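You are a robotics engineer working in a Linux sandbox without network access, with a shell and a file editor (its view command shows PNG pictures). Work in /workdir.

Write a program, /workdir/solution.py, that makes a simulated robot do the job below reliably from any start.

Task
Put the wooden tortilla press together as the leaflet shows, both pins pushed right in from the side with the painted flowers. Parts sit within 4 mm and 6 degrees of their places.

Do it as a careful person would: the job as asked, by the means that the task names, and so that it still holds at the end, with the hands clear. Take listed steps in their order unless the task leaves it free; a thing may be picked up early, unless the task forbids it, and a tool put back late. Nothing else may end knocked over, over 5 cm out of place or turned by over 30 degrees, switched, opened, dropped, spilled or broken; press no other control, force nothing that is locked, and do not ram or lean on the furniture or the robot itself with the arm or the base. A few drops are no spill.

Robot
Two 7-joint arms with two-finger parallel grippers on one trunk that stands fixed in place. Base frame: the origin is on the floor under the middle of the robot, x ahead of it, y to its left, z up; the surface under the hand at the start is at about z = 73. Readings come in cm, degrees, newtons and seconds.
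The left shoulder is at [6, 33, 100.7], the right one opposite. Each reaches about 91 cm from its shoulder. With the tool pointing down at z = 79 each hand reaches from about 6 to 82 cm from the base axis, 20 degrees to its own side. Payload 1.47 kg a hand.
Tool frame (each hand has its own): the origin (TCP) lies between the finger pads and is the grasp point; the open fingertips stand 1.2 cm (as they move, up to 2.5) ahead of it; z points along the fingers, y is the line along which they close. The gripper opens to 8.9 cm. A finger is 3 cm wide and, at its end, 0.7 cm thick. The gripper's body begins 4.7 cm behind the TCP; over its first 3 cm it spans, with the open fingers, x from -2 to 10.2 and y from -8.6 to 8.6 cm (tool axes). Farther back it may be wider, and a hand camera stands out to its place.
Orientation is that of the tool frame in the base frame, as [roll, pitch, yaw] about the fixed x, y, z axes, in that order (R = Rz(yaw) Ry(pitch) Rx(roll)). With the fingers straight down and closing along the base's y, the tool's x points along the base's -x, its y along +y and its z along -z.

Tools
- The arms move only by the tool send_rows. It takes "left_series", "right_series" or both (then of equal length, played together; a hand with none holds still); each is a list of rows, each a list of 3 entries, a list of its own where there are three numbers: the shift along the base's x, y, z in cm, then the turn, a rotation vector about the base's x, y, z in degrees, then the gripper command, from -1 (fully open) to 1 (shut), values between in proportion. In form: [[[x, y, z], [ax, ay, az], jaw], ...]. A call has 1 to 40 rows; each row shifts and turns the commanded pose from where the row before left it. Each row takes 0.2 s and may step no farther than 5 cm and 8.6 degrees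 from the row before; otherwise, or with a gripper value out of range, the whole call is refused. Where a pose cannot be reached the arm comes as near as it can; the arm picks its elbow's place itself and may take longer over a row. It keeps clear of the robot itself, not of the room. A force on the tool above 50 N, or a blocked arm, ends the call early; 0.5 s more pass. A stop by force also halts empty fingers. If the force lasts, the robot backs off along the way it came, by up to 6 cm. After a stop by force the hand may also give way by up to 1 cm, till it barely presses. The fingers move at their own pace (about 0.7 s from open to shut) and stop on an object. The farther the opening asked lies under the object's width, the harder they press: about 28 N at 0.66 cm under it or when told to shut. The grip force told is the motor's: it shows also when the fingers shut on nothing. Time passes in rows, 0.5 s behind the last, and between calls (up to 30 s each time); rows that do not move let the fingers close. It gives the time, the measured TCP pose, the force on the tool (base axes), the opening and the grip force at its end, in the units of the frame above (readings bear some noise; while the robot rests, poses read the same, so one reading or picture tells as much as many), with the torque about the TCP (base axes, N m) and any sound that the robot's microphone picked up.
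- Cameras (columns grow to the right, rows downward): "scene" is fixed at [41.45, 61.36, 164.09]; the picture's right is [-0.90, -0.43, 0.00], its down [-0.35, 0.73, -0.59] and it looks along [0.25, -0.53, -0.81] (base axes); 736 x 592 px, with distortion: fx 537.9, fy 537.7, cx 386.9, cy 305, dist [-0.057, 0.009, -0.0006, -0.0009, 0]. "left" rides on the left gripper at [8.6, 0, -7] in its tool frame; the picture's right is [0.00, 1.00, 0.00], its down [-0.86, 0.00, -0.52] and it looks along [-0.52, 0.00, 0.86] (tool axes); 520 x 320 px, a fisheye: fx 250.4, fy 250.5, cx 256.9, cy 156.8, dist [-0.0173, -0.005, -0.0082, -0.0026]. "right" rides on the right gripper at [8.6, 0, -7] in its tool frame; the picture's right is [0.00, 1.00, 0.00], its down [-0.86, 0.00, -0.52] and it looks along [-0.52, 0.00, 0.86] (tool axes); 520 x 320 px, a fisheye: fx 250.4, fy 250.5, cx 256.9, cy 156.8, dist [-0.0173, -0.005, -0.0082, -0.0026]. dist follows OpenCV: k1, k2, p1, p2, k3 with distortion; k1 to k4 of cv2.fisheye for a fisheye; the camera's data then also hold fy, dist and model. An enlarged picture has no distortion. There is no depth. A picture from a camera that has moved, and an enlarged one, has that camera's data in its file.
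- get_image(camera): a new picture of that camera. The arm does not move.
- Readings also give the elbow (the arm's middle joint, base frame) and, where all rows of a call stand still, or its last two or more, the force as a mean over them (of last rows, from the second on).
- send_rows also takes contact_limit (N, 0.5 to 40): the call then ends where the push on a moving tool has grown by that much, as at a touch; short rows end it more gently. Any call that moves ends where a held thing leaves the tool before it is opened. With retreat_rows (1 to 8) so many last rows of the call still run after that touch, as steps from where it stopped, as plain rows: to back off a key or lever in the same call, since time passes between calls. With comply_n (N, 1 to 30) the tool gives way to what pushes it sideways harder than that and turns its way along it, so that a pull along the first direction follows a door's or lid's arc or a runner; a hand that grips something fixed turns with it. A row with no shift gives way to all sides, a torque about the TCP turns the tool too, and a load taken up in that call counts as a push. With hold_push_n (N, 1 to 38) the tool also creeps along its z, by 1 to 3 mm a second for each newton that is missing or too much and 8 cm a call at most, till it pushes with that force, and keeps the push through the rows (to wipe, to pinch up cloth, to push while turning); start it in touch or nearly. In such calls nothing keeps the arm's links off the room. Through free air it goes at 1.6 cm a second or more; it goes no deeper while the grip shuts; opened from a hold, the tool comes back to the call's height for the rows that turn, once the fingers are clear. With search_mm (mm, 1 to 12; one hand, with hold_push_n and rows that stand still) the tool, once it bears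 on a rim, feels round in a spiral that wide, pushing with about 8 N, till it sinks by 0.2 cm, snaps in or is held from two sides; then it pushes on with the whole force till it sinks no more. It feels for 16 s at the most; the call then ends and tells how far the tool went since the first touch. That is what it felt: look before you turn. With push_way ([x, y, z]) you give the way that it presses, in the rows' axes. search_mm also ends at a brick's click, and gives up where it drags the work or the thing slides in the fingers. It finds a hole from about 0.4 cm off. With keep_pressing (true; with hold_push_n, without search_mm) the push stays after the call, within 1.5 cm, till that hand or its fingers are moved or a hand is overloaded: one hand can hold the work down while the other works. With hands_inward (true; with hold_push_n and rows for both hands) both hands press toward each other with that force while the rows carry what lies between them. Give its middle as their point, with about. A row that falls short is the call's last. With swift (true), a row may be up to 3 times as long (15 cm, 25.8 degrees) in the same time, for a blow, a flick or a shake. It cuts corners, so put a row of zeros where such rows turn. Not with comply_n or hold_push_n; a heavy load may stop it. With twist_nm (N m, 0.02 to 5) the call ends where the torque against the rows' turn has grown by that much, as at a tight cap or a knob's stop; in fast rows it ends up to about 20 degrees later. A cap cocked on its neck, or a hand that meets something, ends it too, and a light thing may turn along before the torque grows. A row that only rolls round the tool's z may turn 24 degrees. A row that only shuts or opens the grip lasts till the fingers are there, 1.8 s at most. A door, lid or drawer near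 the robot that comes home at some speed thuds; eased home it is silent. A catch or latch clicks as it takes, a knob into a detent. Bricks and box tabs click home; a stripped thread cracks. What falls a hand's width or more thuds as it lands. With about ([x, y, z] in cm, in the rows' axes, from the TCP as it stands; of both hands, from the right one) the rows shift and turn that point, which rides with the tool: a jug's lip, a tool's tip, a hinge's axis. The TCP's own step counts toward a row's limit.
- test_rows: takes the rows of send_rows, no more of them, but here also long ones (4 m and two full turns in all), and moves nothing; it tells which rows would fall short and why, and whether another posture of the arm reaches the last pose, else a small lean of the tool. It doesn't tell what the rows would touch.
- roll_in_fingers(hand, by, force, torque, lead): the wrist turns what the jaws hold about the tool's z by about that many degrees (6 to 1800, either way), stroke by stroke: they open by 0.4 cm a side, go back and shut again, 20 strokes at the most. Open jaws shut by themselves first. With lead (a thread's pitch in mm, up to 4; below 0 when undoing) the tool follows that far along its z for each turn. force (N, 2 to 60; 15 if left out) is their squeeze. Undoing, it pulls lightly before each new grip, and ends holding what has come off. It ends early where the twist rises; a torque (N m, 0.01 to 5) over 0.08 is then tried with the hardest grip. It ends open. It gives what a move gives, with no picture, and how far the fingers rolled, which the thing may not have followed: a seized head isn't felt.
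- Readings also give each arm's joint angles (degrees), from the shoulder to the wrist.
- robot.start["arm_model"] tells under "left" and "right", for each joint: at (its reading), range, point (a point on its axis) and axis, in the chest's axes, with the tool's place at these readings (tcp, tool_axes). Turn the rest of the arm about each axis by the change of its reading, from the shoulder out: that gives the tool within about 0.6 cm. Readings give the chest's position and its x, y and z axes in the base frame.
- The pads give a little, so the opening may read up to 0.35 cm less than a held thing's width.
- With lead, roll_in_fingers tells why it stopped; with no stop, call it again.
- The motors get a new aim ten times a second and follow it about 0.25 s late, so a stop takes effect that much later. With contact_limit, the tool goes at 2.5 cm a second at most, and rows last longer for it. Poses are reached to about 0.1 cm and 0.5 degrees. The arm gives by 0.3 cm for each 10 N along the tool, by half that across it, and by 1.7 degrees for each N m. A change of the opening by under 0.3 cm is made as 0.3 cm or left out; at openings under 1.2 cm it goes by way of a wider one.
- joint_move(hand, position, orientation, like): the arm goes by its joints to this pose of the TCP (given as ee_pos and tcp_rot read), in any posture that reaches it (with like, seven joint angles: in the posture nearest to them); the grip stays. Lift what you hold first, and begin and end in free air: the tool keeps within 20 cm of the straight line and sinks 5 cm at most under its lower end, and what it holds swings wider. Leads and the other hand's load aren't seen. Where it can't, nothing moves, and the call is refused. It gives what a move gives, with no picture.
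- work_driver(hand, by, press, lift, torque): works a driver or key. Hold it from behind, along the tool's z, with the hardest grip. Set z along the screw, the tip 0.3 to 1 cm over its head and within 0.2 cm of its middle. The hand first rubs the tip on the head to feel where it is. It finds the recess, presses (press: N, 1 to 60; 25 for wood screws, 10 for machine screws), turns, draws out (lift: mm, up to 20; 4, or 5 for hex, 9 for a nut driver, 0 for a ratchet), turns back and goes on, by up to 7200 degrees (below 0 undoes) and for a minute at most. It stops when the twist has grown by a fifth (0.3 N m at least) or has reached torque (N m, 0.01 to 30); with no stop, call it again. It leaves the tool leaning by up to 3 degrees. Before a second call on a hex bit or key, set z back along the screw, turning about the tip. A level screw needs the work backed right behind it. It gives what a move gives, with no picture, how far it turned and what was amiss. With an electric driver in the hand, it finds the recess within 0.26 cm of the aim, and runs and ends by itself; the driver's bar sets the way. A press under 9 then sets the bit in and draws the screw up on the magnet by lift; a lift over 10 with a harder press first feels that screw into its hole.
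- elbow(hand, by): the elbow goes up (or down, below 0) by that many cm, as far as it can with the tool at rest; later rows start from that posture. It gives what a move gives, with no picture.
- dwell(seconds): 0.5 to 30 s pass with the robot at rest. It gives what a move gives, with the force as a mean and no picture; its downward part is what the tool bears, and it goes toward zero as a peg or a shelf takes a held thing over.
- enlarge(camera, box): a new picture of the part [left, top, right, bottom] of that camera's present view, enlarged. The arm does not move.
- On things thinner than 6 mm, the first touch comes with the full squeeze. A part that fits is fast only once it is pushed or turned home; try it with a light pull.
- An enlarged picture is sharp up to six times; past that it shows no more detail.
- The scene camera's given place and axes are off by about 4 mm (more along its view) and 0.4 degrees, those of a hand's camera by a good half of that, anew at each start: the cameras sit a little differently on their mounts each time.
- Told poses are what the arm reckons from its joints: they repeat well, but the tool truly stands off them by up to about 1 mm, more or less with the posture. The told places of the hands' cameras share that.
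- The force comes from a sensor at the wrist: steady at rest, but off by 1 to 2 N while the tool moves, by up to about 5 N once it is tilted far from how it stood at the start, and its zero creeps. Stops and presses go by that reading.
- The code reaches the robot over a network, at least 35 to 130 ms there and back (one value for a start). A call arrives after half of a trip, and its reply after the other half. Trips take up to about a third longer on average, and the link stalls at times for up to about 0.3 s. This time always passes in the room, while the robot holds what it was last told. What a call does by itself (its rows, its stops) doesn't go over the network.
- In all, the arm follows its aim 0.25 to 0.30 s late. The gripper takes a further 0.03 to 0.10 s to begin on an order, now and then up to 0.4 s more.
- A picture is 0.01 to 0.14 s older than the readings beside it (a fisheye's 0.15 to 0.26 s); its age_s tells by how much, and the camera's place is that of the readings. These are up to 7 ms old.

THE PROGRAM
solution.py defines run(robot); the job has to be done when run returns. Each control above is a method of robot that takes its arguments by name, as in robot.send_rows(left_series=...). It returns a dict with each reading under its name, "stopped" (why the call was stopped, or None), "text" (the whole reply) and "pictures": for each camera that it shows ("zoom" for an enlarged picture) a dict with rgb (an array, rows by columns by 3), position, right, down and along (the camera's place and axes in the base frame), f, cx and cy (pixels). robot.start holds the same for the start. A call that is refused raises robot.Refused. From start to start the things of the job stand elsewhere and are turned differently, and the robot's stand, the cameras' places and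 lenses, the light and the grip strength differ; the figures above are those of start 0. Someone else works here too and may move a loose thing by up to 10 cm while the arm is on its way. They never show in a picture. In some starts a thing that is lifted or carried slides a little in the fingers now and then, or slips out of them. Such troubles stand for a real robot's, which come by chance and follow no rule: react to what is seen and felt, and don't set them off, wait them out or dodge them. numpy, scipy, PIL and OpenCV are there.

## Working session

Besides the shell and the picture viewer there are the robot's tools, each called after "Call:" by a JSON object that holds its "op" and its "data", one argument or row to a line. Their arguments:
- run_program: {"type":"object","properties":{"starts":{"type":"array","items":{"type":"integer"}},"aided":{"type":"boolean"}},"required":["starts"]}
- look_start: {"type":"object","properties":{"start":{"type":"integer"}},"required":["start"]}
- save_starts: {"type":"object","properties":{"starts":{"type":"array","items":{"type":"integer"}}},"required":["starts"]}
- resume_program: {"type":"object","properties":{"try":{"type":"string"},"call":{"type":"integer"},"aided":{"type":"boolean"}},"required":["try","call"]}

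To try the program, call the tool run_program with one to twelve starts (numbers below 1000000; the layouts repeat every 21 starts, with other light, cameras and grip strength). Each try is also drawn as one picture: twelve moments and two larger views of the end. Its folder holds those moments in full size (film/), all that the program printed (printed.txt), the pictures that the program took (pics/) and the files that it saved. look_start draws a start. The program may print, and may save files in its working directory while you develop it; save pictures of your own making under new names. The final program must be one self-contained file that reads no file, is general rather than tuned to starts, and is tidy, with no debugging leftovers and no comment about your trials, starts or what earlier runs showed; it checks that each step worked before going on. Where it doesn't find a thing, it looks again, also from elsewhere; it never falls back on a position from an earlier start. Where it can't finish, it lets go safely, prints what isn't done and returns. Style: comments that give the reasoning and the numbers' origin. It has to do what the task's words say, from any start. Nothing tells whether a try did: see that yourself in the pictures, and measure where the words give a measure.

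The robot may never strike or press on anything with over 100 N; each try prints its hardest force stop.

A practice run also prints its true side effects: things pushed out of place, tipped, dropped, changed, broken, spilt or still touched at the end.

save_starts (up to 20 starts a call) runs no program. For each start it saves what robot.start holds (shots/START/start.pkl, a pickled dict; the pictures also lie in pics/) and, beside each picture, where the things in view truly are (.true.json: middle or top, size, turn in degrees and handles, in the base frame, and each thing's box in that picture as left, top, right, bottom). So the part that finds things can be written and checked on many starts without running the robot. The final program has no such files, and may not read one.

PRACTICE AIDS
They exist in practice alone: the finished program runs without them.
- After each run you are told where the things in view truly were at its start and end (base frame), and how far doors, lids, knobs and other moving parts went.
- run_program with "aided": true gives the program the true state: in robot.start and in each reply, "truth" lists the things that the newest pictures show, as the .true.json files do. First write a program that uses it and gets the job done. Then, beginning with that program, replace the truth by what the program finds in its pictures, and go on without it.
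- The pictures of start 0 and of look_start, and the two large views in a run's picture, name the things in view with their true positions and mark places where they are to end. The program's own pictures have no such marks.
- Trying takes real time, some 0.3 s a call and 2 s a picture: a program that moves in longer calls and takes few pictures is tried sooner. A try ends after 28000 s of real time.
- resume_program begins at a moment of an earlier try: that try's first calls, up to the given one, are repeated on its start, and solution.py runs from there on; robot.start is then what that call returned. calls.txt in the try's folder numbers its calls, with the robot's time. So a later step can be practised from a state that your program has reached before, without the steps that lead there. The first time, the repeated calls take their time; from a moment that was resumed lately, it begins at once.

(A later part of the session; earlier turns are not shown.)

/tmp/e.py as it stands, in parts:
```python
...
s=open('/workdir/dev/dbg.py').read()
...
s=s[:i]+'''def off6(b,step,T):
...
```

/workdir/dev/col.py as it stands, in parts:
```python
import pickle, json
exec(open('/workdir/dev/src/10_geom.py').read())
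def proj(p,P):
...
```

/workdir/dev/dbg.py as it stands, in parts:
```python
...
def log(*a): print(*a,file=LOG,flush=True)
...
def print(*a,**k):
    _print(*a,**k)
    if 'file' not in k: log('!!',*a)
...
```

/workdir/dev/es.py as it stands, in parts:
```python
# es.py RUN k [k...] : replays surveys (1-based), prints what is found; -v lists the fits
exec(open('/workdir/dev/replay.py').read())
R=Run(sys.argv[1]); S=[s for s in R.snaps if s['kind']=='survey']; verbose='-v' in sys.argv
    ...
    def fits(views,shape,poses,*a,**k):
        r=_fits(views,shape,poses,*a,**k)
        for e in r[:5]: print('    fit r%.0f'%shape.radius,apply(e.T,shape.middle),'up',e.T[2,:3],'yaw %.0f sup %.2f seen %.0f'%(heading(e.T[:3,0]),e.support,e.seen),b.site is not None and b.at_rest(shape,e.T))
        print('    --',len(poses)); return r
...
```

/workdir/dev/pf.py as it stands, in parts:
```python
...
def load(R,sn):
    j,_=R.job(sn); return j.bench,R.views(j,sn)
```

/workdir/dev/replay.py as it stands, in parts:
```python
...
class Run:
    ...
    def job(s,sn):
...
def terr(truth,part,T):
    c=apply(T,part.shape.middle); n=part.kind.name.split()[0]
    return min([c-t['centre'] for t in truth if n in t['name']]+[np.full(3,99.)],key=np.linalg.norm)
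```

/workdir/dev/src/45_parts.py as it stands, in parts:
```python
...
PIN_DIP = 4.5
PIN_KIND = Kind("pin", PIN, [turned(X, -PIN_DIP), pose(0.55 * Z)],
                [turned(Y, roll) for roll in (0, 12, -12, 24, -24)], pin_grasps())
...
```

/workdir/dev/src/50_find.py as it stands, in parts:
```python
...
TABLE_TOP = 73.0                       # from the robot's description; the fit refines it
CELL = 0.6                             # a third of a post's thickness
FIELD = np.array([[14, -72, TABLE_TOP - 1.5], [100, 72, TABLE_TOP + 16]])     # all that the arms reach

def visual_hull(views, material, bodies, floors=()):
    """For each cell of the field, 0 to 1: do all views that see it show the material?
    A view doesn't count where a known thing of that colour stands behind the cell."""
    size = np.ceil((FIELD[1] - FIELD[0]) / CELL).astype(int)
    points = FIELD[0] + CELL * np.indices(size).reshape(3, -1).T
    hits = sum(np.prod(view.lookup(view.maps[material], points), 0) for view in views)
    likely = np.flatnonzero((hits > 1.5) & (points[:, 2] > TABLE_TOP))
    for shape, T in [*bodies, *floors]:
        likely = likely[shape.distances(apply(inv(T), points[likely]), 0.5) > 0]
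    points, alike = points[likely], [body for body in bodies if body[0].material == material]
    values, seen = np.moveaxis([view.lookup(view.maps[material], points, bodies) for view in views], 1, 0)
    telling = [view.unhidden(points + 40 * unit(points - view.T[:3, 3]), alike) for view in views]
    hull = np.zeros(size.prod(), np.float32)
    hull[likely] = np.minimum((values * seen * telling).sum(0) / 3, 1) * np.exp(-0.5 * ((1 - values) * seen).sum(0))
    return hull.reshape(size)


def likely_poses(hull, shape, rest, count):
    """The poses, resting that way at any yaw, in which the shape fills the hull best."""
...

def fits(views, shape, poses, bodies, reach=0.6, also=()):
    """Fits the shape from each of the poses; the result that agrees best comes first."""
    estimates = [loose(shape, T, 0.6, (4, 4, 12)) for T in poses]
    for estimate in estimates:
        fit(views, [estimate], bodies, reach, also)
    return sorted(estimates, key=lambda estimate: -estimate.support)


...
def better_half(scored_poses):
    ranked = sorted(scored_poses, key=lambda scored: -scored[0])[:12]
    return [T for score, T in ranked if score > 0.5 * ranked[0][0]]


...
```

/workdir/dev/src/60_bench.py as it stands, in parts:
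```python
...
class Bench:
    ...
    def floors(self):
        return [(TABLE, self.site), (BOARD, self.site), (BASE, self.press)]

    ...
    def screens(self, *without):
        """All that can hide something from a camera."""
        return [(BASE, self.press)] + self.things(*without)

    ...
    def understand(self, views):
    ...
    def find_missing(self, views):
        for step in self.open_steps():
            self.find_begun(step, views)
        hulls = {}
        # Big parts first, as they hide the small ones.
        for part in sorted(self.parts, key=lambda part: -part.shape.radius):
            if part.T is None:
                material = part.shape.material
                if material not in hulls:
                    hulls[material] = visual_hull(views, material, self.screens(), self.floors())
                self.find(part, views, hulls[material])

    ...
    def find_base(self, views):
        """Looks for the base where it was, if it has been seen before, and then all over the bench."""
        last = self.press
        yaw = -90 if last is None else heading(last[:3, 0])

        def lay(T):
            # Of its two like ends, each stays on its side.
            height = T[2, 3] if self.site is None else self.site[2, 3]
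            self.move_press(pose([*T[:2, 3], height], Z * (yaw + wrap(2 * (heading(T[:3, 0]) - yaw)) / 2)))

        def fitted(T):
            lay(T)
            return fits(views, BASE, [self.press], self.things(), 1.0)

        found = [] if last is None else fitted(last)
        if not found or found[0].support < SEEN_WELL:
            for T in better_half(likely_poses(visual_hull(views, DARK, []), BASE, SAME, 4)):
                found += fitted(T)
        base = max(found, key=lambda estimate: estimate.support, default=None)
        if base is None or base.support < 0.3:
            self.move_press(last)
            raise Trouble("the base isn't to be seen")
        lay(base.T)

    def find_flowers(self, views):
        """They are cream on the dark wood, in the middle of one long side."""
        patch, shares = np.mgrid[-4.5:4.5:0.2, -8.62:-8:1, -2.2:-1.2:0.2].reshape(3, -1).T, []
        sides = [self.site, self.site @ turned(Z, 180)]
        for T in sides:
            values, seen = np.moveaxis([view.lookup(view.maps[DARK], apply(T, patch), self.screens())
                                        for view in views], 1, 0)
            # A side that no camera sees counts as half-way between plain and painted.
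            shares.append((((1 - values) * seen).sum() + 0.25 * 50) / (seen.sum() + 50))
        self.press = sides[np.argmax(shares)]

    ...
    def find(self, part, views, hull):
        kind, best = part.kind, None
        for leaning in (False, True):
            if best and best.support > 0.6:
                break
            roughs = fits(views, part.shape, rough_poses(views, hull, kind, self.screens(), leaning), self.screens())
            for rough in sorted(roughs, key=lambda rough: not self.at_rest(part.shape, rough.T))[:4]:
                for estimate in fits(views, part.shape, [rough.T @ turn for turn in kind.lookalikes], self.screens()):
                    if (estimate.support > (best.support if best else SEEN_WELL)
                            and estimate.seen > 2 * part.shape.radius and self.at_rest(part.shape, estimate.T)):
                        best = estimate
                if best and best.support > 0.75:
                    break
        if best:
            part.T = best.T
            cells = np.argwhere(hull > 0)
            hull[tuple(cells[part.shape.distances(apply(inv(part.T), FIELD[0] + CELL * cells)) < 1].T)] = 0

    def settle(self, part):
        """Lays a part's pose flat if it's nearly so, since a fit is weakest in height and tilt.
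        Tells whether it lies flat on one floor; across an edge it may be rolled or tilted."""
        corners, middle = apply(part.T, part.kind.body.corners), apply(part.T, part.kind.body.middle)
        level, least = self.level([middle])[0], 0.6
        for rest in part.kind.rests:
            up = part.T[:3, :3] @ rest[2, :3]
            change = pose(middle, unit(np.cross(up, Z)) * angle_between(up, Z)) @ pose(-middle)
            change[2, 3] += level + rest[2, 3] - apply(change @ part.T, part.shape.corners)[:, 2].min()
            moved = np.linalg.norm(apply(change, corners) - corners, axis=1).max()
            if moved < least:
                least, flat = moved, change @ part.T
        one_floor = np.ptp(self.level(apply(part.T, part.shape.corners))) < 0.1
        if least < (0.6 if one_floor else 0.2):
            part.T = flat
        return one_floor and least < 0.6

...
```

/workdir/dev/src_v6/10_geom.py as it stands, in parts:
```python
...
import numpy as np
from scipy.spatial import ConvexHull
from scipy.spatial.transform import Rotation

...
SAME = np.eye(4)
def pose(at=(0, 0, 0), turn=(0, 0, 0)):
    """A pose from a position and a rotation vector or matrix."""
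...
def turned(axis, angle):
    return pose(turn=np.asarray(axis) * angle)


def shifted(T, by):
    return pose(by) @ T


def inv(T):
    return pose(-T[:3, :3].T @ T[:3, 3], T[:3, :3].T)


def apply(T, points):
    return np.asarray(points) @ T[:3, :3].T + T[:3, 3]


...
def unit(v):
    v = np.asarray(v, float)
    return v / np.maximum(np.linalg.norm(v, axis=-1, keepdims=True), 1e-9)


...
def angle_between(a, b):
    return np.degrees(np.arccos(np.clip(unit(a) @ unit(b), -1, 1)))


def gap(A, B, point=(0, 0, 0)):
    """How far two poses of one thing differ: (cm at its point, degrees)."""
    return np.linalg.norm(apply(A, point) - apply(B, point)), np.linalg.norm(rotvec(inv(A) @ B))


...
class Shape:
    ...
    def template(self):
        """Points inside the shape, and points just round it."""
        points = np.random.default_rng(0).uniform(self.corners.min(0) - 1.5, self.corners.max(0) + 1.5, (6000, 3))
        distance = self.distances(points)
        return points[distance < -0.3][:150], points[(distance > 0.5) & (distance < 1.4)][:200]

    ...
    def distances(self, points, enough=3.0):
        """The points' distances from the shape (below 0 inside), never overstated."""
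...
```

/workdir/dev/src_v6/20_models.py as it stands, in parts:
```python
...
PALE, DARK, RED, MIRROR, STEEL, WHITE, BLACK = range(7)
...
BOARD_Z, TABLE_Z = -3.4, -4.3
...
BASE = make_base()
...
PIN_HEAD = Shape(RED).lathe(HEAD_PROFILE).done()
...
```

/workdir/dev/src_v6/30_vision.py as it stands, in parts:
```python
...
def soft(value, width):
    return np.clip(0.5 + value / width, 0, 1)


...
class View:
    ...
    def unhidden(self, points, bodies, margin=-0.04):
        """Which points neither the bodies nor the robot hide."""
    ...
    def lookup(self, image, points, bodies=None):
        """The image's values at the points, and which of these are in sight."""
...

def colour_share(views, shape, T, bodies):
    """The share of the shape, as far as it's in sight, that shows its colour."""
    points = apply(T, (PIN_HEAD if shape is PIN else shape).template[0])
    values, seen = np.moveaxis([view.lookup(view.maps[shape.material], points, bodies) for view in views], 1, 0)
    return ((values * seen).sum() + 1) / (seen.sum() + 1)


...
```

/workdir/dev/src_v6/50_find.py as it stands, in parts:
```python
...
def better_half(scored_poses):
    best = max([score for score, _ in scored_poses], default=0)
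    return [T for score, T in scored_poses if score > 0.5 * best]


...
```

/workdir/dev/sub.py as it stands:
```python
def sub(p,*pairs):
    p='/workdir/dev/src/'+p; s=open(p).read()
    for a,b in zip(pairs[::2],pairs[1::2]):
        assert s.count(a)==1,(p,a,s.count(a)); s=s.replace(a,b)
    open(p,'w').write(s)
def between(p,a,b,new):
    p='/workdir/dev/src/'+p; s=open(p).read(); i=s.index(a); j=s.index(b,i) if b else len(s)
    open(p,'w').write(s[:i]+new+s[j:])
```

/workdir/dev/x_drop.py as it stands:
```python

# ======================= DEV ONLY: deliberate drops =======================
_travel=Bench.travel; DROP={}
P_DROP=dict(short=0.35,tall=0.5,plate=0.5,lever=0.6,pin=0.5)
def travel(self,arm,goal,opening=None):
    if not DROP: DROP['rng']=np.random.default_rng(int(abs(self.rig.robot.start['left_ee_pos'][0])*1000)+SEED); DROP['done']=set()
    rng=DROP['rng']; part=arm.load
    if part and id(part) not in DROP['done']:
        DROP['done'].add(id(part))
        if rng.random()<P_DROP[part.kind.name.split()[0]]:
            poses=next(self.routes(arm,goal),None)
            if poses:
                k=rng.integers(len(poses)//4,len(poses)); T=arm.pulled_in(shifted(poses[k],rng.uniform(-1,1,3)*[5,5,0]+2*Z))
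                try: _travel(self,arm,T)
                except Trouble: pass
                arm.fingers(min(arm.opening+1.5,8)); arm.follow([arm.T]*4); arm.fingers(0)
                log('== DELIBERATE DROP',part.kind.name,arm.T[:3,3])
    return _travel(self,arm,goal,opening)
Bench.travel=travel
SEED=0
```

```bash
cd /workdir && cat > /tmp/e5.py <<'EOF'
import sys; sys.path.insert(0,'/workdir/dev')
from sub import *
sub('10_geom.py','''from scipy.spatial import ConvexHull
''','''from scipy.ndimage import uniform_filter
from scipy.spatial import ConvexHull
''')
sub('30_vision.py','''def colour_share(views, shape, T, bodies):''','''def look_up(views, images, points, bodies):
    """For each view and point: the value in that view's image, and whether the point is in sight."""
    return np.moveaxis([view.lookup(image, points, bodies) for view, image in zip(views, images)], 1, 0)


def colour_share(views, shape, T, bodies):''',
'''    values, seen = np.moveaxis([view.lookup(view.maps[shape.material], points, bodies) for view in views], 1, 0)
''','''    values, seen = look_up(views, [view.maps[shape.material] for view in views], points, bodies)
''')
between('50_find.py','def visual_hull(','def fits(views, shape','''class Hull:
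    """Grids over the field, with values from 0 to 1, for one material.

    Possible: all views that see the cell show the material there.
    Sure: the same, without those where a known thing of that colour stands behind it.
    Edges: by how much more the views show an edge there than round about."""

    def __init__(self, views, material, bodies, floors=()):
        size = np.ceil((FIELD[1] - FIELD[0]) / CELL).astype(int)
        points = FIELD[0] + CELL * np.indices(size).reshape(3, -1).T
        maps = [view.maps[material] for view in views]
        hits = sum(np.prod(view.lookup(image, points), 0) for view, image in zip(views, maps))
        likely = np.flatnonzero((hits > 1.5) & (points[:, 2] > TABLE_TOP))
        for shape, T in [*bodies, *floors]:
            likely = likely[shape.distances(apply(inv(T), points[likely]), 0.5) > 0]
        points, alike = points[likely], [body for body in bodies if body[0].material == material]

        def grid(values):
            return np.bincount(likely, values, size.prod()).reshape(size).astype(np.float32)

        values, seen = look_up(views, maps, points, bodies)
        telling = [view.unhidden(points + 40 * unit(points - view.T[:3, 3]), alike) for view in views]
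        unrefuted = np.exp(-0.5 * ((1 - values) * seen).sum(0))
        self.possible, self.sure = (grid(np.minimum((values * counts).sum(0) / 3, 1) * unrefuted)
                                    for counts in (seen, seen * telling))
        # An edge is a step in brightness of a quarter or so, within five pixels.
        near = np.ones((5, 5))
        steps = [soft(cv2.morphologyEx(np.log(view.image.mean(2) + 10), cv2.MORPH_GRADIENT, near) - 0.25, 0.3)
                 * cv2.dilate(image, near) for view, image in zip(views, maps)]
        edges = grid((look_up(views, steps, points, None)[0] * seen).sum(0) / (seen.sum(0) + 2))
        self.edges = edges - uniform_filter(edges, 5)

    def clear(self, shape, T):
        cells = np.argwhere(self.possible > 0)
        cells = tuple(cells[shape.distances(apply(inv(T), FIELD[0] + CELL * cells)) < 1].T)
        self.possible[cells] = self.sure[cells] = 0


def resting_poses(hull, shape, rest, count):
    """The poses, resting that way at any yaw, in which the shape fills the hull best, with their scores."""
    inside, around = shape.template
    anchor = inside[np.argmin(np.linalg.norm(inside - inside.mean(0), axis=1))]
    big = shape.radius > 10
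    cells = np.argwhere(hull.sure > 0.3)
    cells = cells[(cells[:, :2] % (1 + big) == 0).all(1)]
    if not len(cells):
        return []
    pad = int(2 * shape.radius / CELL) + 4
    padded = np.pad(hull.sure, pad)
    strides = np.array(padded.strides) // padded.itemsize
    index = ((cells + pad) @ strides)[:, None]
    turns = [turned(Z, yaw) @ rest for yaw in range(0, 360, 5 if big else 15)]

    def filling(points, turn):
        return padded.ravel()[index + np.round(apply(turn, points - anchor) / CELL).astype(int) @ strides].mean(1)

    scores = np.array([filling(inside, turn) - filling(around, turn) for turn in turns])
    best, found = scores.max(0), []
    while best.max() > 0.1 and len(found) < count:
        k = best.argmax()
        found.append((best[k], shifted(turns[scores[:, k].argmax()] @ pose(-anchor), FIELD[0] + CELL * cells[k])))
        best[np.linalg.norm((cells - cells[k])[:, :2], axis=1) * CELL < 1.5] = 0
    return found


def leaning_poses(hull, shape, rests):
    """After a fall a part may lean any way, even on a thing of its own colour, where only
    its edges give it away. This tries poses at random, and lets the best ones climb."""
    rng, cells, tries = np.random.default_rng(0), np.argwhere(hull.possible > 0.5), 30000
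    if not len(cells):
        return []
    sharp = (np.abs((shape.face_a * shape.face_b).sum(1)) < 0.5) & shape.face_b.any(1)
    terms = [(hull.possible, shape.template[0][:60], 1), (hull.possible, shape.template[1][:80], -0.5),
             (hull.edges, rng.permutation(shape.points[sharp])[:120], 4)]

    def score(at, turns):
        total = 0
        for grid, points, weight in terms:
            index = np.rint((turns @ (points - shape.middle).T + (at - FIELD[0])[:, :, None]) / CELL).astype(np.int32)
            total += weight * grid.take(np.ravel_multi_index(index.swapaxes(0, 1), grid.shape, "clip")).mean(1)
        return total

    def random_turns(spread, count):
        return Rotation.from_rotvec(rng.normal(0, spread, (count, 3)), degrees=True).as_matrix()

    at = FIELD[0] + CELL * rng.choice(cells, tries)
    turns = random_turns((0, 0, 360), tries) @ random_turns((14, 14, 0), tries) @ rng.choice(rests, tries)[:, :3, :3]
    scores = score(at, turns)
    best = np.argsort(-scores)[:400]
    at, turns, scores = at[best], turns[best], scores[best]
    for stride in np.geomspace(1.2, 0.15, 300):
        new_at, new_turns = at + rng.normal(0, stride, at.shape), random_turns(4 * stride, len(at)) @ turns
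        new_scores = score(new_at, new_turns)
        better = new_scores > scores
        at[better], turns[better], scores[better] = new_at[better], new_turns[better], new_scores[better]
    found = []
    for k in np.argsort(-scores):
        T = pose(at[k], turns[k]) @ pose(-shape.middle)
        if len(found) < 6 and all((np.array(gap(T, other, shape.middle)) > (1.2, 7)).any() for other in found):
            found.append(T)
    return found


def pin_poses(views, hull, bodies):
    """A pin's head is a red blob, and its shaft a bright grey ridge that runs out from it."""
    ridges = [view.maps[MIRROR] * soft(cv2.morphologyEx(grey, cv2.MORPH_TOPHAT, np.ones((9, 9))) / grey - 0.12, 0.2)
              for view in views for grey in [view.image.mean(2) + 10]]
    found = []
    for head in better_half(resting_poses(hull, PIN_HEAD, SAME, 4)):
        poses = [pose(apply(head, PIN_HEAD.middle), Z * yaw) @ turned(X, pitch) @ pose(-PIN_HEAD.middle)
                 for yaw in range(0, 360, 3) for pitch in PIN_DIP * np.arange(-10, 11)]
        points = np.vstack([apply(T, np.outer(np.linspace(1, 7, 12), Y)) for T in poses])
        values, seen = look_up(views, ridges, points, bodies)
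        scores = ((values * seen).sum(0) / (seen.sum(0) + 1)).reshape(len(poses), -1).mean(1)
        found.append((scores.max(), poses[scores.argmax()]))
    return found


def rough_poses(views, hull, kind, bodies):
    """Yields lists of poses to start a fit from, the likeliest list first."""
    if kind is PIN_KIND:
        yield better_half(pin_poses(views, hull, bodies))
    else:
        yield better_half([found for k, rest in enumerate(kind.rests[:3])
                           for found in resting_poses(hull, kind.shape, rest, 2 if k else 5)])
        yield leaning_poses(hull, kind.shape, kind.rests)


''')
sub('50_find.py','''    ranked = sorted(scored_poses, key=lambda scored: -scored[0])[:12]
    return [T for score, T in ranked if score > 0.5 * ranked[0][0]]
''','''    best = max([score for score, _ in scored_poses], default=0)
    return [T for score, T in scored_poses if score > 0.5 * best]
''')
sub('60_bench.py','visual_hull(views, material, self.screens(), self.floors())','Hull(views, material, self.screens(), self.floors())',
'likely_poses(visual_hull(views, DARK, []), BASE, SAME, 4)','resting_poses(Hull(views, DARK, []), BASE, SAME, 4)',
'''            values, seen = np.moveaxis([view.lookup(view.maps[DARK], apply(T, patch), self.screens())
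                                        for view in views], 1, 0)
''','''            values, seen = look_up(views, [view.maps[DARK] for view in views], apply(T, patch), self.screens())
''',
'''        for leaning in (False, True):
            if best and best.support > 0.6:
                break
            roughs = fits(views, part.shape, rough_poses(views, hull, kind, self.screens(), leaning), self.screens())
''','''        for poses in rough_poses(views, hull, kind, self.screens()):
            roughs = fits(views, part.shape, poses, self.screens())
''','''                if best and best.support > 0.75:
                    break
        if best:
            part.T = best.T
            cells = np.argwhere(hull > 0)
            hull[tuple(cells[part.shape.distances(apply(inv(part.T), FIELD[0] + CELL * cells)) < 1].T)] = 0
''','''                if best and best.support > 0.75:
                    break
            if best and best.support > 0.7:
                break
        if best:
            part.T = best.T
            hull.clear(part.shape, part.T)
''')
EOF
python3 /tmp/e5.py && export OMP_NUM_THREADS=1 OPENBLAS_NUM_THREADS=1; (for r in 023_start3 023_start9 022_start4; do timeout 280 python3 dev/es.py $r; done > /tmp/o1 2>&1 & for r in 023_start13 023_start17; do timeout 280 python3 dev/es.py $r; done > /tmp/o2 2>&1; wait); cat /tmp/o1 /tmp/o2 | cut -c1-200
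```

```text
023_start3 survey 2 4s: plate [65.9 26.3 76.3] up[0. 0. 1.] sup 0.83 err[-0. -0. -0.];
023_start3 survey 3 4s: plate [65.6 25.4 76.3] up[-0. -0.  1.] sup 0.77 err[-0.1  0.1 -0. ];
023_start3 survey 4 11s: plate [63.6  3.5 83.1] up[-0.23  0.14  0.96] sup 0.73 err[ 0. -0.  0.];
023_start3 survey 5 12s: plate [66.2  3.1 81.4] up[-0.18 -0.01  0.98] sup 0.75 err[-0.   0.1 -0.1];
023_start3 survey 6 9s: plate [70.3 21.7 79.6] up[0.5  0.09 0.86] sup 0.79 err[-0.1  0.  -0.1];
023_start3 survey 7 9s: plate [69.9 21.  79.8] up[0.52 0.11 0.85] sup 0.76 err[-0.  -0.  -0.1];
023_start9 survey 2 10s: plate [64.9 -1.7 83.1] up[-0.34 -0.    0.94] sup 0.74 err[ 0.  -0.1 -0. ];
023_start9 survey 3 9s: plate [63.1  1.8 83.8] up[-0.38  0.04  0.92] sup 0.77 err[-0.  -0.1 -0. ];
023_start9 survey 4 9s: plate [62.9  1.8 83.8] up[-0.39  0.03  0.92] sup 0.78 err[-0.  -0.1  0.1];
023_start9 survey 5 11s: plate [65.2 -2.1 81.5] up[-0.18 -0.01  0.98] sup 0.69 err[-0.  -0.1 -0. ];
023_start9 survey 6 4s: plate [44.5 -3.5 77.9] up[-0.05  0.26  0.96] sup 0.79 err[ 0.  -0.2 -0. ];
022_start4 survey 2 4s: short post [77.7 -6.  75.4] up[-1.  0. -0.] sup 0.41 err[ 0.1 -0.1 -0. ];
022_start4 survey 3 5s: short post [77.8 -8.8 75.4] up[-1. -0.  0.] sup 0.41 err[ 0.  -0.2 -0. ];
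022_start4 survey 4 12s: plate [67.1 -0.9 83.2] up[-0.34 -0.    0.94] sup 0.70 err[ 0. -0. -0.];
022_start4 survey 5 25s: short post LOST; short post LOST; plate [67.1 -0.9 83.2] up[-0.35 -0.    0.94] sup 0.74 err[ 0. -0.  0.];
022_start4 survey 6 23s: short post LOST; short post LOST; plate [67.1 -0.9 83.2] up[-0.35 -0.    0.94] sup 0.76 err[-0. -0.  0.];
022_start4 survey 7 25s: short post LOST; short post LOST; plate [67.1 -0.9 83.2] up[-0.35 -0.    0.94] sup 0.74 err[ 0. -0.  0.];
022_start4 survey 8 24s: short post LOST; short post LOST; plate [67.1 -0.9 83.1] up[-0.35 -0.    0.94] sup 0.76 err[ 0.  -0.  -0.1];
023_start13 survey 2 11s: plate [65.7 -2.6 81.5] up[-0.18 -0.    0.98] sup 0.73 err[0.1 0.  0.1];
023_start13 survey 3 12s: plate [66.  -2.7 81.5] up[-0.18 -0.    0.98] sup 0.69 err[0.1 0.1 0.1];
023_start13 survey 4 12s: plate [66.3  0.5 83.4] up[-0.36 -0.    0.93] sup 0.73 err[0.  0.1 0.1];
023_start13 survey 5 12s: plate [65.4 -2.3 81.5] up[-0.18 -0.    0.98] sup 0.73 err[ 0.  0. -0.];
023_start13 survey 6 11s: plate [65.8 -1.6 81.6] up[-0.19 -0.    0.98] sup 0.71 err[ 0.  -0.   0.1];
023_start17 survey 2 11s: plate [62.3  4.7 83.3] up[-0.36  0.    0.93] sup 0.64 err[-0.  -0.1  0. ];
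023_start17 survey 3 11s: plate [67.6  5.6 83.6] up[-0.26 -0.16  0.95] sup 0.66 err[-0. -0. -0.];
023_start17 survey 4 11s: plate [64.4  2.4 81.5] up[-0.17 -0.01  0.98] sup 0.65 err[-0. -0. -0.];
023_start17 survey 5 11s: plate [65.3  3.3 81.6] up[-0.18 -0.    0.98] sup 0.67 err[-0.  -0.   0.1];
023_start17 survey 6 11s: plate [65.5  3.2 81.5] up[-0.18 -0.    0.98] sup 0.69 err[0. 0. 0.];
023_start17 survey 7 9s: plate [65.6  3.6 79.7] up[-0. -0.  1.] sup 0.68 err[-0.1 -0.1  0. ];
```

```bash
cd /workdir && cat > dev/es1.py <<'EOF'
# es1.py runs... : replays first surveys, one short line each
exec(open('/workdir/dev/replay.py').read())
for d in sys.argv[1:]:
    R=Run(d.split('/')[-1]); sn=[s for s in R.snaps if s['kind']=='survey'][0]; j,_=R.job(sn); b=j.bench; V=R.views(j,sn); t0=time.time()
    truth=[t for f in glob.glob(f"/workdir/shots/{int(d.split('start')[1])%21}/pics/*.true.json") for t in json.load(open(f))['things']]
    b.understand(V); o=f'{d[5:]} {time.time()-t0:.0f}s:'
    for p in b.parts:
        o+=f' {p.kind.name[:2]}'+(' LOST' if p.T is None else ' %.1f/%.0f'%(np.linalg.norm(terr(truth,p,p.T)),angle_between(p.T[:3,2],Z)))
    print(o,flush=True)
EOF
export OMP_NUM_THREADS=1 OPENBLAS_NUM_THREADS=1; (timeout 570 python3 dev/es1.py runs/018_* runs/019_* > /tmp/o1 2>&1 & timeout 570 python3 dev/es1.py runs/020_* > /tmp/o2 2>&1; wait); cat /tmp/o1 /tmp/o2 | cut -c1-200
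```

```text
018_start0 30s: sh 0.0/0 sh 0.1/0 pl 0.2/0 pi 0.1/0 ta 0.1/0 ta 0.0/0 le 0.3/5 pi 0.1/0
018_start17 26s: sh 0.1/0 sh 0.1/0 pl 0.1/0 pi 0.1/0 ta 0.1/0 ta 0.1/0 le 0.1/11 pi 0.1/0
018_start2 28s: sh 0.1/0 sh 0.1/0 pl 0.1/0 pi 0.1/0 ta 0.1/0 ta 0.1/0 le 0.0/0 pi 0.1/0
018_start8 28s: sh 0.1/0 sh 0.1/90 pl 0.1/0 pi 0.2/0 ta 0.1/0 ta 0.1/0 le 0.0/180 pi 0.2/0
019_start1 26s: sh 0.1/0 sh 0.1/0 pl 0.1/0 pi 0.1/0 ta 0.1/0 ta 0.1/0 le 0.1/178 pi 0.2/0
019_start13 25s: sh 0.2/0 sh 0.1/0 pl 0.1/0 pi 0.2/0 ta 0.1/0 ta 0.2/0 le 0.1/174 pi 0.2/0
019_start16 29s: sh 0.4/1 sh 0.1/0 pl 0.1/0 pi 0.3/0 ta 0.2/0 ta 0.1/0 le 0.1/177 pi 0.2/0
019_start18 23s: sh 0.2/0 sh 0.2/0 pl 0.1/1 pi 0.3/0 ta 0.2/0 ta 0.1/0 le 0.2/7 pi 0.2/0
019_start3 24s: sh 0.1/0 sh 0.0/0 pl 0.1/0 pi 0.1/0 ta 0.1/0 ta 0.0/0 le 0.1/0 pi 0.1/0
019_start4 22s: sh 0.1/0 sh 0.1/0 pl 0.1/0 pi 0.1/0 ta 0.1/0 ta 0.0/0 le 0.0/180 pi 0.0/0
020_start10 27s: sh 0.2/0 sh 0.1/0 pl 0.1/0 pi 0.1/0 ta 0.1/0 ta 0.2/0 le 0.1/0 pi 0.2/0
020_start11 26s: sh 0.2/0 sh 0.2/0 pl 0.2/0 pi 0.1/0 ta 0.1/0 ta 0.2/0 le 0.1/0 pi 0.1/0
020_start12 28s: sh 0.1/0 sh 0.1/0 pl 0.2/0 pi 0.1/0 ta 0.1/0 ta 0.1/0 le 0.1/0 pi 0.2/0
020_start14 25s: sh 0.1/0 sh 0.1/0 pl 0.1/0 pi 0.1/0 ta 0.1/0 ta 0.1/0 le 0.1/180 pi 0.1/0
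020_start15 23s: sh 0.1/0 sh 0.1/0 pl 0.2/0 pi 0.1/0 ta 0.0/0 ta 0.0/0 le 0.1/180 pi 0.1/0
020_start19 26s: sh 0.2/0 sh 0.2/0 pl 0.2/0 pi 0.3/0 ta 0.1/0 ta 0.2/0 le 0.1/0 pi 0.2/0
020_start6 24s: sh 0.2/0 sh 0.2/0 pl 0.2/0 pi 0.2/0 ta 0.1/0 ta 0.1/0 le 0.1/180 pi 0.1/0
020_start7 25s: sh 0.1/0 sh 0.1/0 pl 0.1/0 pi 0.1/0 ta 0.1/0 ta 0.1/0 le 0.1/0 pi 0.1/0
020_start9 24s: sh 0.2/0 sh 0.1/0 pl 0.2/0 pi 0.2/0 ta 0.1/0 ta 0.2/0 le 0.2/180 pi 0.1/0
```

```bash
cd /workdir && export OMP_NUM_THREADS=1 OPENBLAS_NUM_THREADS=1; (for r in 022_start0 022_start2 020_start10 020_start11; do timeout 280 python3 dev/es.py $r; done > /tmp/o1 2>&1 & for r in 022_start6 020_start7 020_start14 020_start15; do timeout 280 python3 dev/es.py $r; done > /tmp/o2 2>&1; wait); cat /tmp/o1 /tmp/o2 | grep -v "s:$" | cut -c1-200
```

```text
022_start0 survey 2 6s: short post [66.8 -1.7 78.7] up[-1. -0. -0.] sup 0.48 err[-0.  -0.2 -0.1];
022_start0 survey 3 4s: pin [59.5 -5.1 74.7] up[ 0.   -0.08  1.  ] sup 0.78 err[-0.1  0.  -0.1];
022_start0 survey 4 3s: pin [57.1 -2.4 74.7] up[ 0.   -0.08  1.  ] sup 0.91 err[-0.1  0.  -0.1];
022_start2 survey 2 6s: plate [51.  24.3 78.1] up[-0.07  0.26  0.96] sup 0.75 err[0.1 0.  0. ];
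022_start2 survey 3 3s: pin [56.2 -2.2 77.3] up[0.01 0.51 0.86] sup 0.80 err[ 0.1 -0.1  0. ];
022_start2 survey 4 3s: pin [52.4 20.2 74.8] up[-0.   -0.08  1.  ] sup 0.86 err[ 0.2  0.1 -0. ];
022_start2 survey 5 5s: tall post [ 64.  -10.   75.4] up[-1.  0.  0.] sup 0.42 err[ 0.  -0.1 -0. ];
022_start2 survey 6 6s: lever [49.1 16.9 75.2] up[-0.  0. -1.] sup 0.41 err[ 0.1 -0.1 -0. ];
020_start10 survey 2 5s: tall post [ 71.5 -20.1  79. ] up[-0. -0.  1.] sup 0.75 err[0.1 0.1 0. ];
020_start10 survey 3 5s: lever [39.  -7.8 75. ] up[ 0.04 -0.04  1.  ] sup 0.43 err[-0.   0.   0.2];
020_start11 survey 2 5s: tall post [ 77.9 -15.4  75.3] up[-0.33  0.94  0.  ] sup 0.64 err[ 0.1  0.2 -0. ];
022_start6 survey 2 5s: short post [ 63.5 -10.8  78.3] up[ 0.  1. -0.] sup 0.57 err[-0.   0.   0.1];
022_start6 survey 3 3s: pin [ 52.9 -18.6  74.9] up[-0.   -0.08  1.  ] sup 0.00 err[ 0.   0.  -0.4];
022_start6 survey 4 5s: tall post [ 65.7 -29.   75.5] up[0.43 0.9  0.  ] sup 0.55 err[-0.  -0.   0.1];
022_start6 survey 5 5s: lever [51.2  1.  75.5] up[0. 1. 0.] sup 0.40 err[ 0.  -0.1  0.1];
020_start7 survey 2 5s: plate [64.7 25.1 76.3] up[ 0. -0.  1.] sup 0.76 err[0.1 0.1 0. ];
020_start7 survey 3 7s: tall post [ 86.4 -29.8  75. ] up[-1.   -0.04 -0.08] sup 0.73 err[-0.  -0.1 -0. ];
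020_start7 survey 4 5s: tall post [ 80.9 -16.9  75.6] up[-1.    0.   -0.01] sup 0.74 err[-0.  -0.   0.2];
020_start14 survey 2 5s: tall post [ 77.4 -17.6  79. ] up[ 0. -0.  1.] sup 0.58 err[ 0.  -0.1  0. ];
020_start15 survey 2 4s: tall post [ 84.8 -47.2  75.2] up[-0.99 -0.08 -0.09] sup 0.39 err[-0.1  0.   0.1];
```

```bash
cd /workdir && cat > /tmp/x5.py <<'EOF'
exec(open('/workdir/dev/replay.py').read())
for d in sys.argv[1:]:
    name,_,k=d.partition(':'); k=int(k or 1)
    R=Run(name); S=R.snaps; i=[i for i,s in enumerate(S) if s['kind']=='survey'][k-1]; sn=S[i]; j,_=R.job(S[i+1]); b=j.bench; V=R.views(j,sn)
    pins=[p for p in b.parts if p.kind is PIN_KIND and p.step is None]; o=d
    for p in pins: p.T=None
    h=Hull(V,RED,b.screens(),b.floors())
    for p in pins:
        b.find(p,V,h); o+=' LOST' if p.T is None else ' pitch %.1f headz %.2f |'%(np.degrees(np.arcsin(p.T[2,1])),apply(p.T,PIN_HEAD.middle)[2]-b.site[2,3]-BOARD_Z)
    print(o,flush=True)
EOF
export OMP_NUM_THREADS=1 OPENBLAS_NUM_THREADS=1; (timeout 570 python3 /tmp/x5.py $(ls runs | grep "^01[89]") > /tmp/o1 2>&1 & timeout 570 python3 /tmp/x5.py $(ls runs | grep "^020") 022_start0:3 022_start0:4 022_start2:3 022_start2:4 022_start6:3 022_start6:4 022_start6:5 > /tmp/o2 2>&1; wait); cat /tmp/o1 /tmp/o2 | cut -c1-200
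```

```text
018_start0 pitch 1.9 headz 1.74 | pitch 2.2 headz 1.74 |
018_start17 pitch 4.6 headz 1.71 | pitch 4.4 headz 1.70 |
018_start2 pitch 4.0 headz 1.68 | pitch 4.3 headz 1.69 |
018_start8 pitch 4.0 headz 1.63 | pitch 4.3 headz 1.64 |
019_start1 pitch 4.4 headz 1.73 | pitch 3.0 headz 1.73 |
019_start13 pitch 5.6 headz 1.60 | pitch 5.6 headz 1.61 |
019_start16 pitch 7.1 headz 1.78 | pitch 4.1 headz 1.75 |
019_start18 pitch 3.5 headz 1.76 | pitch 3.0 headz 1.72 |
019_start3 pitch 4.5 headz 1.72 | pitch 4.2 headz 1.70 |
019_start4 pitch 3.9 headz 1.67 | pitch 3.8 headz 1.68 |
020_start10 pitch 4.1 headz 1.73 | pitch 3.6 headz 1.74 |
020_start11 pitch 3.6 headz 1.60 | pitch 5.4 headz 1.61 |
020_start12 pitch 4.3 headz 1.70 | pitch 4.7 headz 1.67 |
020_start14 pitch 4.3 headz 1.65 | pitch 2.8 headz 1.66 |
020_start15 pitch 6.4 headz 1.73 | pitch 4.5 headz 1.69 |
020_start19 pitch 3.7 headz 1.72 | pitch 4.3 headz 1.68 |
020_start6 pitch 3.3 headz 1.71 | pitch 4.2 headz 1.72 |
020_start7 pitch 4.3 headz 1.76 | pitch 5.1 headz 1.73 |
020_start9 pitch 3.8 headz 1.68 | pitch 5.5 headz 1.70 |
022_start0:3 pitch 1.9 headz 1.73 | pitch -7.8 headz 1.27 |
022_start0:4 pitch -1.9 headz 1.28 |
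022_start2:3 pitch 7.2 headz 1.61 | pitch 30.8 headz 1.41 |
022_start2:4 pitch 32.4 headz 1.46 | pitch -1.8 headz 1.18 |
022_start6:3 pitch 6.9 headz 1.27 | pitch 2.2 headz 1.71 |
022_start6:4 pitch 6.9 headz 1.24 |
022_start6:5 pitch 5.9 headz 1.25 |
```

```bash
cd /workdir && cat > /tmp/e6.py <<'EOF'
import sys; sys.path.insert(0,'/workdir/dev')
from sub import *
sub('50_find.py','''        points = np.vstack([apply(T, np.outer(np.linspace(1, 7, 12), Y)) for T in poses])
''','''        # The gleam lies on the shaft's upper side.
        points = np.vstack([apply(T, np.outer(np.linspace(1, 7, 12), Y) + 0.35 * Z) for T in poses])
''')
sub('60_bench.py','''            change = pose(middle, unit(np.cross(up, Z)) * angle_between(up, Z)) @ pose(-middle)
''','''            tilt = angle_between(up, Z)
            change = pose(middle, unit(np.cross(up, Z)) * tilt) @ pose(-middle)
''','''            if moved < least:
''','''            if moved < least and tilt < 7:
''')
EOF
python3 /tmp/e6.py; export OMP_NUM_THREADS=1 OPENBLAS_NUM_THREADS=1; (timeout 570 python3 /tmp/x5.py $(ls runs | grep "^01[89]") > /tmp/o1 2>&1 & timeout 570 python3 /tmp/x5.py $(ls runs | grep "^020") 022_start0:3 022_start0:4 022_start2:3 022_start2:4 022_start6:3 022_start6:4 022_start6:5 > /tmp/o2 2>&1; wait); cat /tmp/o1 /tmp/o2 | sed 's/headz [0-9.]*//g; s/pitch//g' | tr '\n' ';'; sed -i 's/^SEED=0/SEED=1/' dev/x_drop.py; python3 dev/build.py dev/dbg.py dev/x_drop.py
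```

```text
018_start0  0.3  |  0.3  |;018_start17  3.4  |  3.0  |;018_start2  3.1  |  3.3  |;018_start8  3.0  |  3.1  |;019_start1  3.2  |  1.5  |;019_start13  3.9  |  3.9  |;019_start16  4.3  |  2.3  |;019_start18  3.5  |  1.1  |;019_start3  3.1  |  3.0  |;019_start4  2.5  |  2.6  |;020_start10  2.8  |  2.1  |;020_start11  2.4  |  4.3  |;020_start12  3.1  |  3.1  |;020_start14  3.3  |  1.7  |;020_start15  4.9  |  2.6  |;020_start19  2.6  |  3.3  |;020_start6  2.1  |  3.3  |;020_start7  2.9  |  3.8  |;020_start9  2.0  |  4.7  |;022_start0:3  0.3  |  -7.2  |;022_start0:4  -3.4  |;022_start2:3  3.5  |  30.8  |;022_start2:4  30.4  |  -4.0  |;022_start6:3  6.0  |  0.9  |;022_start6:4  4.7  |;022_start6:5  5.9  |;
```

Call:
{"op": "run_program", "data": {
  "starts": [1,5,8,10,12,16],
  "aided": true
}}

```text
start 1: the program ran to its end; ended at 1134 s after 649 calls; force stops 0; side effects: none; picture: runs/024_start1/film.png
truly, at the start (base frame, cm): short post middle [72.7, -15.2, 77.6], turned -90.0 degrees; short post middle [84.9, -27.3, 77.6], turned 64.0 degrees; tall post middle [76.6, -30.4, 79.0], turned -60.0 degrees; tall post middle [82.8, -6.4, 79.0], turned -89.0 degrees; wooden press plate middle [71.2, 32.6, 76.3], turned 161.0 degrees; wooden press lever middle [50.5, 14.5, 75.2], turned 72.0 degrees; press pin middle [59.1, -15.3, 75.6], turned -90.0 degrees; press pin middle [59.1, -22.3, 75.6], turned -90.0 degrees
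truly, at the end (base frame, cm): short post middle [73.2, 16.1, 78.5], turned -90.0 degrees; short post middle [68.2, 16.1, 78.5], turned -90.0 degrees; tall post middle [73.2, -6.5, 79.9], turned -90.0 degrees; tall post middle [81.0, -0.4, 75.4], turned 58.0 degrees; wooden press plate middle [70.8, 7.1, 79.7], turned -90.0 degrees; wooden press lever middle [50.5, 14.5, 75.2], turned 72.0 degrees; press pin middle [70.2, 16.1, 80.6], turned -90.0 degrees; press pin middle [59.1, -22.3, 75.6], turned -90.0 degrees; coconut bar middle [44.0, 74.1, 73.9], turned -175.0 degrees
truly, parts that move: pink gift box right inner wall turns from 90 (shut) to 0 (open) degrees: 0 at the start, 0 to 0 on the way, 0 at the end
Trying again: the short post has slipped out.
Trying again: the short post has slipped out.
Trying again: the plate has slipped out.
Trying again: the tall post has slipped out.
Trying again: there is no way to take the tall post.
Trying again: there is no way to take the tall post.
Trying again: there is no way to take the tall post.
Trying again: there is no way to take the tall post.
Not done: near tall post, lever, lever's pin.

start 5: the program ran to its end; ended at 1046 s after 657 calls; force stops 0; side effects: none; picture: runs/024_start5/film.png
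truly, at the start (base frame, cm): short post middle [67.7, -20.2, 77.6], turned -90.0 degrees; short post middle [70.1, -32.4, 77.6], turned -89.0 degrees; tall post middle [76.6, -32.6, 79.0], turned -130.0 degrees; tall post middle [77.8, -13.7, 79.0], turned -128.0 degrees; wooden press plate middle [65.9, 26.3, 76.3], turned 0.0 degrees; wooden press lever middle [42.8, 4.1, 75.0], turned 128.0 degrees; press pin middle [54.1, -20.3, 75.6], turned -90.0 degrees; press pin middle [54.1, -27.3, 75.6], turned -90.0 degrees; wooden press base middle [65.7, -0.2, 75.6], turned -90.0 degrees; press board middle [63.7, -0.2, 74.3], turned -90.0 degrees
truly, at the end (base frame, cm): short post middle [68.2, 11.1, 78.5], turned 90.0 degrees; short post middle [63.2, 11.1, 78.5], turned 90.0 degrees; tall post middle [63.2, -11.5, 79.9], turned -90.0 degrees; tall post middle [68.3, -11.5, 79.9], turned -90.0 degrees; wooden press plate middle [65.8, 2.1, 79.7], turned -90.0 degrees; wooden press lever middle [65.8, 1.9, 83.4], turned -90.0 degrees; press pin middle [65.2, 11.1, 80.6], turned -90.0 degrees; press pin middle [65.2, -11.5, 83.3], turned -90.0 degrees; coconut bar middle [39.0, 69.1, 73.9], turned -175.0 degrees; milk fudge middle [53.0, 70.1, 73.9], turned 176.0 degrees; pink gift box right inner wall middle [42.0, 76.8, 73.1], turned to 0.0 degrees (shut 90.0, open 0.0)
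truly, parts that move: pink gift box right inner wall turns from 90 (shut) to 0 (open) degrees: 0 at the start, 0 to 0 on the way, 0 at the end; pink gift box right wall top turns from 90 (shut) to 0 (open) degrees: 0 at the start, 0 to 0 on the way, 0 at the end; pink gift box right lid wing turns from 90 (shut) to 0 (open) degrees: 0 at the start, 0 to 0 on the way, 0 at the end; pink gift box right back ear turns from 90 (shut) to 0 (open) degrees: 0 at the start, 0 to 0 on the way, 0 at the end
Trying again: the short post has slipped out.
Trying again: the short post has slipped out.
Trying again: the pin has slipped out.
Trying again: the tall post has slipped out.
The press is together.

start 8: the program ran to its end; ended at 1189 s after 713 calls; force stops 0; side effects: none; picture: runs/024_start8/film.png
truly, at the start (base frame, cm): short post middle [64.5, -21.9, 77.6], turned -121.0 degrees; short post middle [87.6, -35.2, 73.9], turned 84.0 degrees; tall post middle [77.1, -32.1, 79.0], turned -12.0 degrees; tall post middle [77.8, -3.5, 79.0], turned -6.0 degrees; wooden press plate middle [68.0, 28.8, 76.3], turned -119.0 degrees; wooden press lever middle [47.9, 4.1, 75.2], turned 77.0 degrees; press pin middle [54.1, -20.3, 75.6], turned -90.0 degrees; press pin middle [54.1, -27.3, 75.6], turned -90.0 degrees; wooden press base middle [65.7, -0.2, 75.6], turned -90.0 degrees; press board middle [63.7, -0.2, 74.3], turned -90.0 degrees
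truly, at the end (base frame, cm): short post middle [68.2, 11.1, 78.5], turned -90.0 degrees; short post middle [63.2, 11.1, 78.5], turned 90.0 degrees; tall post middle [25.6, 3.6, 73.9], turned 148.0 degrees; tall post middle [68.2, -11.5, 79.9], turned 90.0 degrees; wooden press plate middle [65.8, 2.1, 79.7], turned -90.0 degrees; wooden press lever middle [47.9, 4.1, 75.2], turned 77.0 degrees; press pin middle [53.0, 5.6, 74.8], turned 3.0 degrees; press pin middle [65.2, 11.1, 80.6], turned -90.0 degrees; coconut bar middle [39.0, 69.1, 73.9], turned -175.0 degrees; milk fudge middle [53.0, 70.1, 73.9], turned 176.0 degrees; pink gift box right inner wall middle [42.0, 76.8, 73.1], turned to 0.0 degrees (shut 90.0, open 0.0); pink gift box right wall top middle [42.0, 79.6, 73.1], turned to 0.0 degrees (shut 90.0, open 0.0)
truly, parts that move: pink gift box right inner wall turns from 90 (shut) to 0 (open) degrees: 0 at the start, 0 to 0 on the way, 0 at the end; pink gift box right wall top turns from 90 (shut) to 0 (open) degrees: 0 at the start, 0 to 0 on the way, 0 at the end; pink gift box right lid wing turns from 90 (shut) to 0 (open) degrees: 0 at the start, 0 to 0 on the way, 0 at the end; pink gift box right back ear turns from 90 (shut) to 0 (open) degrees: 0 at the start, 0 to 0 on the way, 0 at the end
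Trying again: the short post has slipped out.
Trying again: a part has been moved.
Trying again: the pin has slipped out.
Trying again: the fingers didn't get hold of the tall post.
Not done: near tall post, lever, lever's pin.

start 10: the program ran to its end; ended at 793 s after 531 calls; force stops 0; side effects: none; picture: runs/024_start10/film.png
truly, at the start (base frame, cm): short post middle [64.4, -21.9, 77.6], turned 75.0 degrees; short post middle [71.3, -35.8, 77.6], turned 58.0 degrees; tall post middle [66.6, -33.8, 79.0], turned -152.0 degrees; tall post middle [71.5, -20.6, 79.0], turned -62.0 degrees; wooden press plate middle [71.8, 31.9, 76.3], turned 175.0 degrees; wooden press lever middle [34.1, -9.8, 74.3], turned 127.0 degrees; press pin middle [54.1, -20.3, 75.6], turned -90.0 degrees; press pin middle [54.1, -27.3, 75.6], turned -90.0 degrees; wooden press base middle [65.7, -0.2, 75.6], turned -90.0 degrees; press board middle [63.7, -0.2, 74.3], turned -90.0 degrees
truly, at the end (base frame, cm): short post middle [68.2, 11.0, 78.5], turned 90.0 degrees; short post middle [63.2, 11.1, 78.5], turned 90.0 degrees; tall post middle [68.3, -11.5, 79.9], turned -90.0 degrees; tall post middle [63.2, -11.5, 79.9], turned -90.0 degrees; wooden press plate middle [65.7, 2.1, 79.7], turned -90.0 degrees; wooden press lever middle [65.7, 1.9, 83.4], turned -89.0 degrees; press pin middle [65.2, 11.0, 80.6], turned -90.0 degrees; press pin middle [65.2, -11.5, 83.4], turned -90.0 degrees; coconut bar middle [39.0, 69.1, 73.9], turned -175.0 degrees; milk fudge middle [53.0, 70.1, 73.9], turned 176.0 degrees; pink gift box right inner wall middle [42.0, 76.8, 73.1], turned to 0.0 degrees (shut 90.0, open 0.0)
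truly, parts that move: pink gift box right inner wall turns from 90 (shut) to 0 (open) degrees: 0 at the start, 0 to 0 on the way, 0 at the end; pink gift box right wall top turns from 90 (shut) to 0 (open) degrees: 0 at the start, 0 to 0 on the way, 0 at the end; pink gift box right lid wing turns from 90 (shut) to 0 (open) degrees: 0 at the start, 0 to 0 on the way, 0 at the end; pink gift box right back ear turns from 90 (shut) to 0 (open) degrees: 0 at the start, 0 to 0 on the way, 0 at the end
Trying again: the short post has slipped out.
Trying again: the plate has slipped out.
Trying again: the lever has slipped out.
The press is together.

start 12: the program ran to its end; ended at 1337 s after 829 calls; force stops 0; side effects: none; picture: runs/024_start12/film.png
truly, at the start (base frame, cm): short post middle [70.6, -14.6, 77.6], turned -89.0 degrees; short post middle [80.1, -21.0, 77.6], turned 119.0 degrees; tall post middle [74.3, -27.0, 79.0], turned -139.0 degrees; tall post middle [79.2, -8.1, 79.0], turned 55.0 degrees; wooden press plate middle [71.7, 36.0, 76.3], turned 91.0 degrees; wooden press lever middle [47.2, 12.1, 75.2], turned -110.0 degrees; press pin middle [54.1, -15.3, 75.6], turned -90.0 degrees; press pin middle [54.1, -22.3, 75.6], turned -90.0 degrees; wooden press base middle [65.7, 4.8, 75.6], turned -90.0 degrees; press board middle [63.7, 4.8, 74.3], turned -90.0 degrees
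truly, at the end (base frame, cm): short post middle [68.2, 16.1, 78.5], turned -90.0 degrees; short post middle [63.2, 16.1, 78.5], turned 90.0 degrees; tall post middle [68.3, -6.5, 79.9], turned -90.0 degrees; tall post middle [63.2, -6.5, 79.9], turned 90.0 degrees; wooden press plate middle [65.7, 7.1, 79.7], turned -90.0 degrees; wooden press lever middle [65.7, 6.9, 83.4], turned -89.0 degrees; press pin middle [65.1, 16.2, 80.6], turned -90.0 degrees; press pin middle [65.1, -6.6, 83.3], turned -88.0 degrees; coconut bar middle [39.0, 74.1, 73.9], turned -175.0 degrees
Trying again: the plate has slipped out.
Trying again: the pin has slipped out.
Trying again: the pin has slipped out.
Trying again: the tall post has slipped out.
Trying again: the tall post has slipped out.
Trying again: a part has been moved.
The press is together.

start 16: the program ran to its end; ended at 1315 s after 840 calls; force stops 0; side effects: none; picture: runs/024_start16/film.png
truly, at the start (base frame, cm): short post middle [72.7, -20.2, 77.6], turned -90.0 degrees; short post middle [85.5, -29.8, 77.6], turned 135.0 degrees; tall post middle [69.7, -30.3, 79.0], turned 83.0 degrees; tall post middle [68.6, -19.9, 79.0], turned -20.0 degrees; wooden press plate middle [71.4, 29.8, 76.3], turned -13.0 degrees; wooden press lever middle [43.8, -5.7, 74.9], turned -16.0 degrees; press pin middle [59.1, -20.3, 75.6], turned -90.0 degrees; press pin middle [59.1, -27.3, 75.6], turned -90.0 degrees; wooden press base middle [70.7, -0.2, 75.6], turned -90.0 degrees; press board middle [68.7, -0.2, 74.3], turned -90.0 degrees
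truly, at the end (base frame, cm): short post middle [73.2, 11.1, 78.5], turned 90.0 degrees; short post middle [68.2, 11.0, 78.5], turned 90.0 degrees; tall post middle [68.1, -11.5, 79.9], turned -90.0 degrees; tall post middle [73.3, -11.5, 79.9], turned 90.0 degrees; wooden press plate middle [70.8, 2.0, 79.7], turned -90.0 degrees; wooden press lever middle [70.8, 1.9, 83.4], turned -89.0 degrees; press pin middle [70.2, 11.0, 80.6], turned 90.0 degrees; press pin middle [70.1, -11.6, 83.4], turned -90.0 degrees; coconut bar middle [44.0, 69.1, 73.9], turned -175.0 degrees
truly, parts that move: pink gift box right inner wall turns from 90 (shut) to 0 (open) degrees: 0 at the start, 0 to 0 on the way, 0 at the end; pink gift box right lid wing turns from 90 (shut) to 0 (open) degrees: 0 at the start, 0 to 0 on the way, 0 at the end; pink gift box right back ear turns from 90 (shut) to 0 (open) degrees: 0 at the start, 0 to 0 on the way, 0 at the end; pink gift box right wall top turns from 90 (shut) to 0 (open) degrees: 0 at the start, 0 to 0 on the way, 0 at the end
Trying again: the short post has slipped out.
Trying again: the short post has slipped out.
Trying again: the plate has slipped out.
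Trying again: the pin has slipped out.
Trying again: the lever has slipped out.
Trying again: the pin has slipped out.
The press is together.
```

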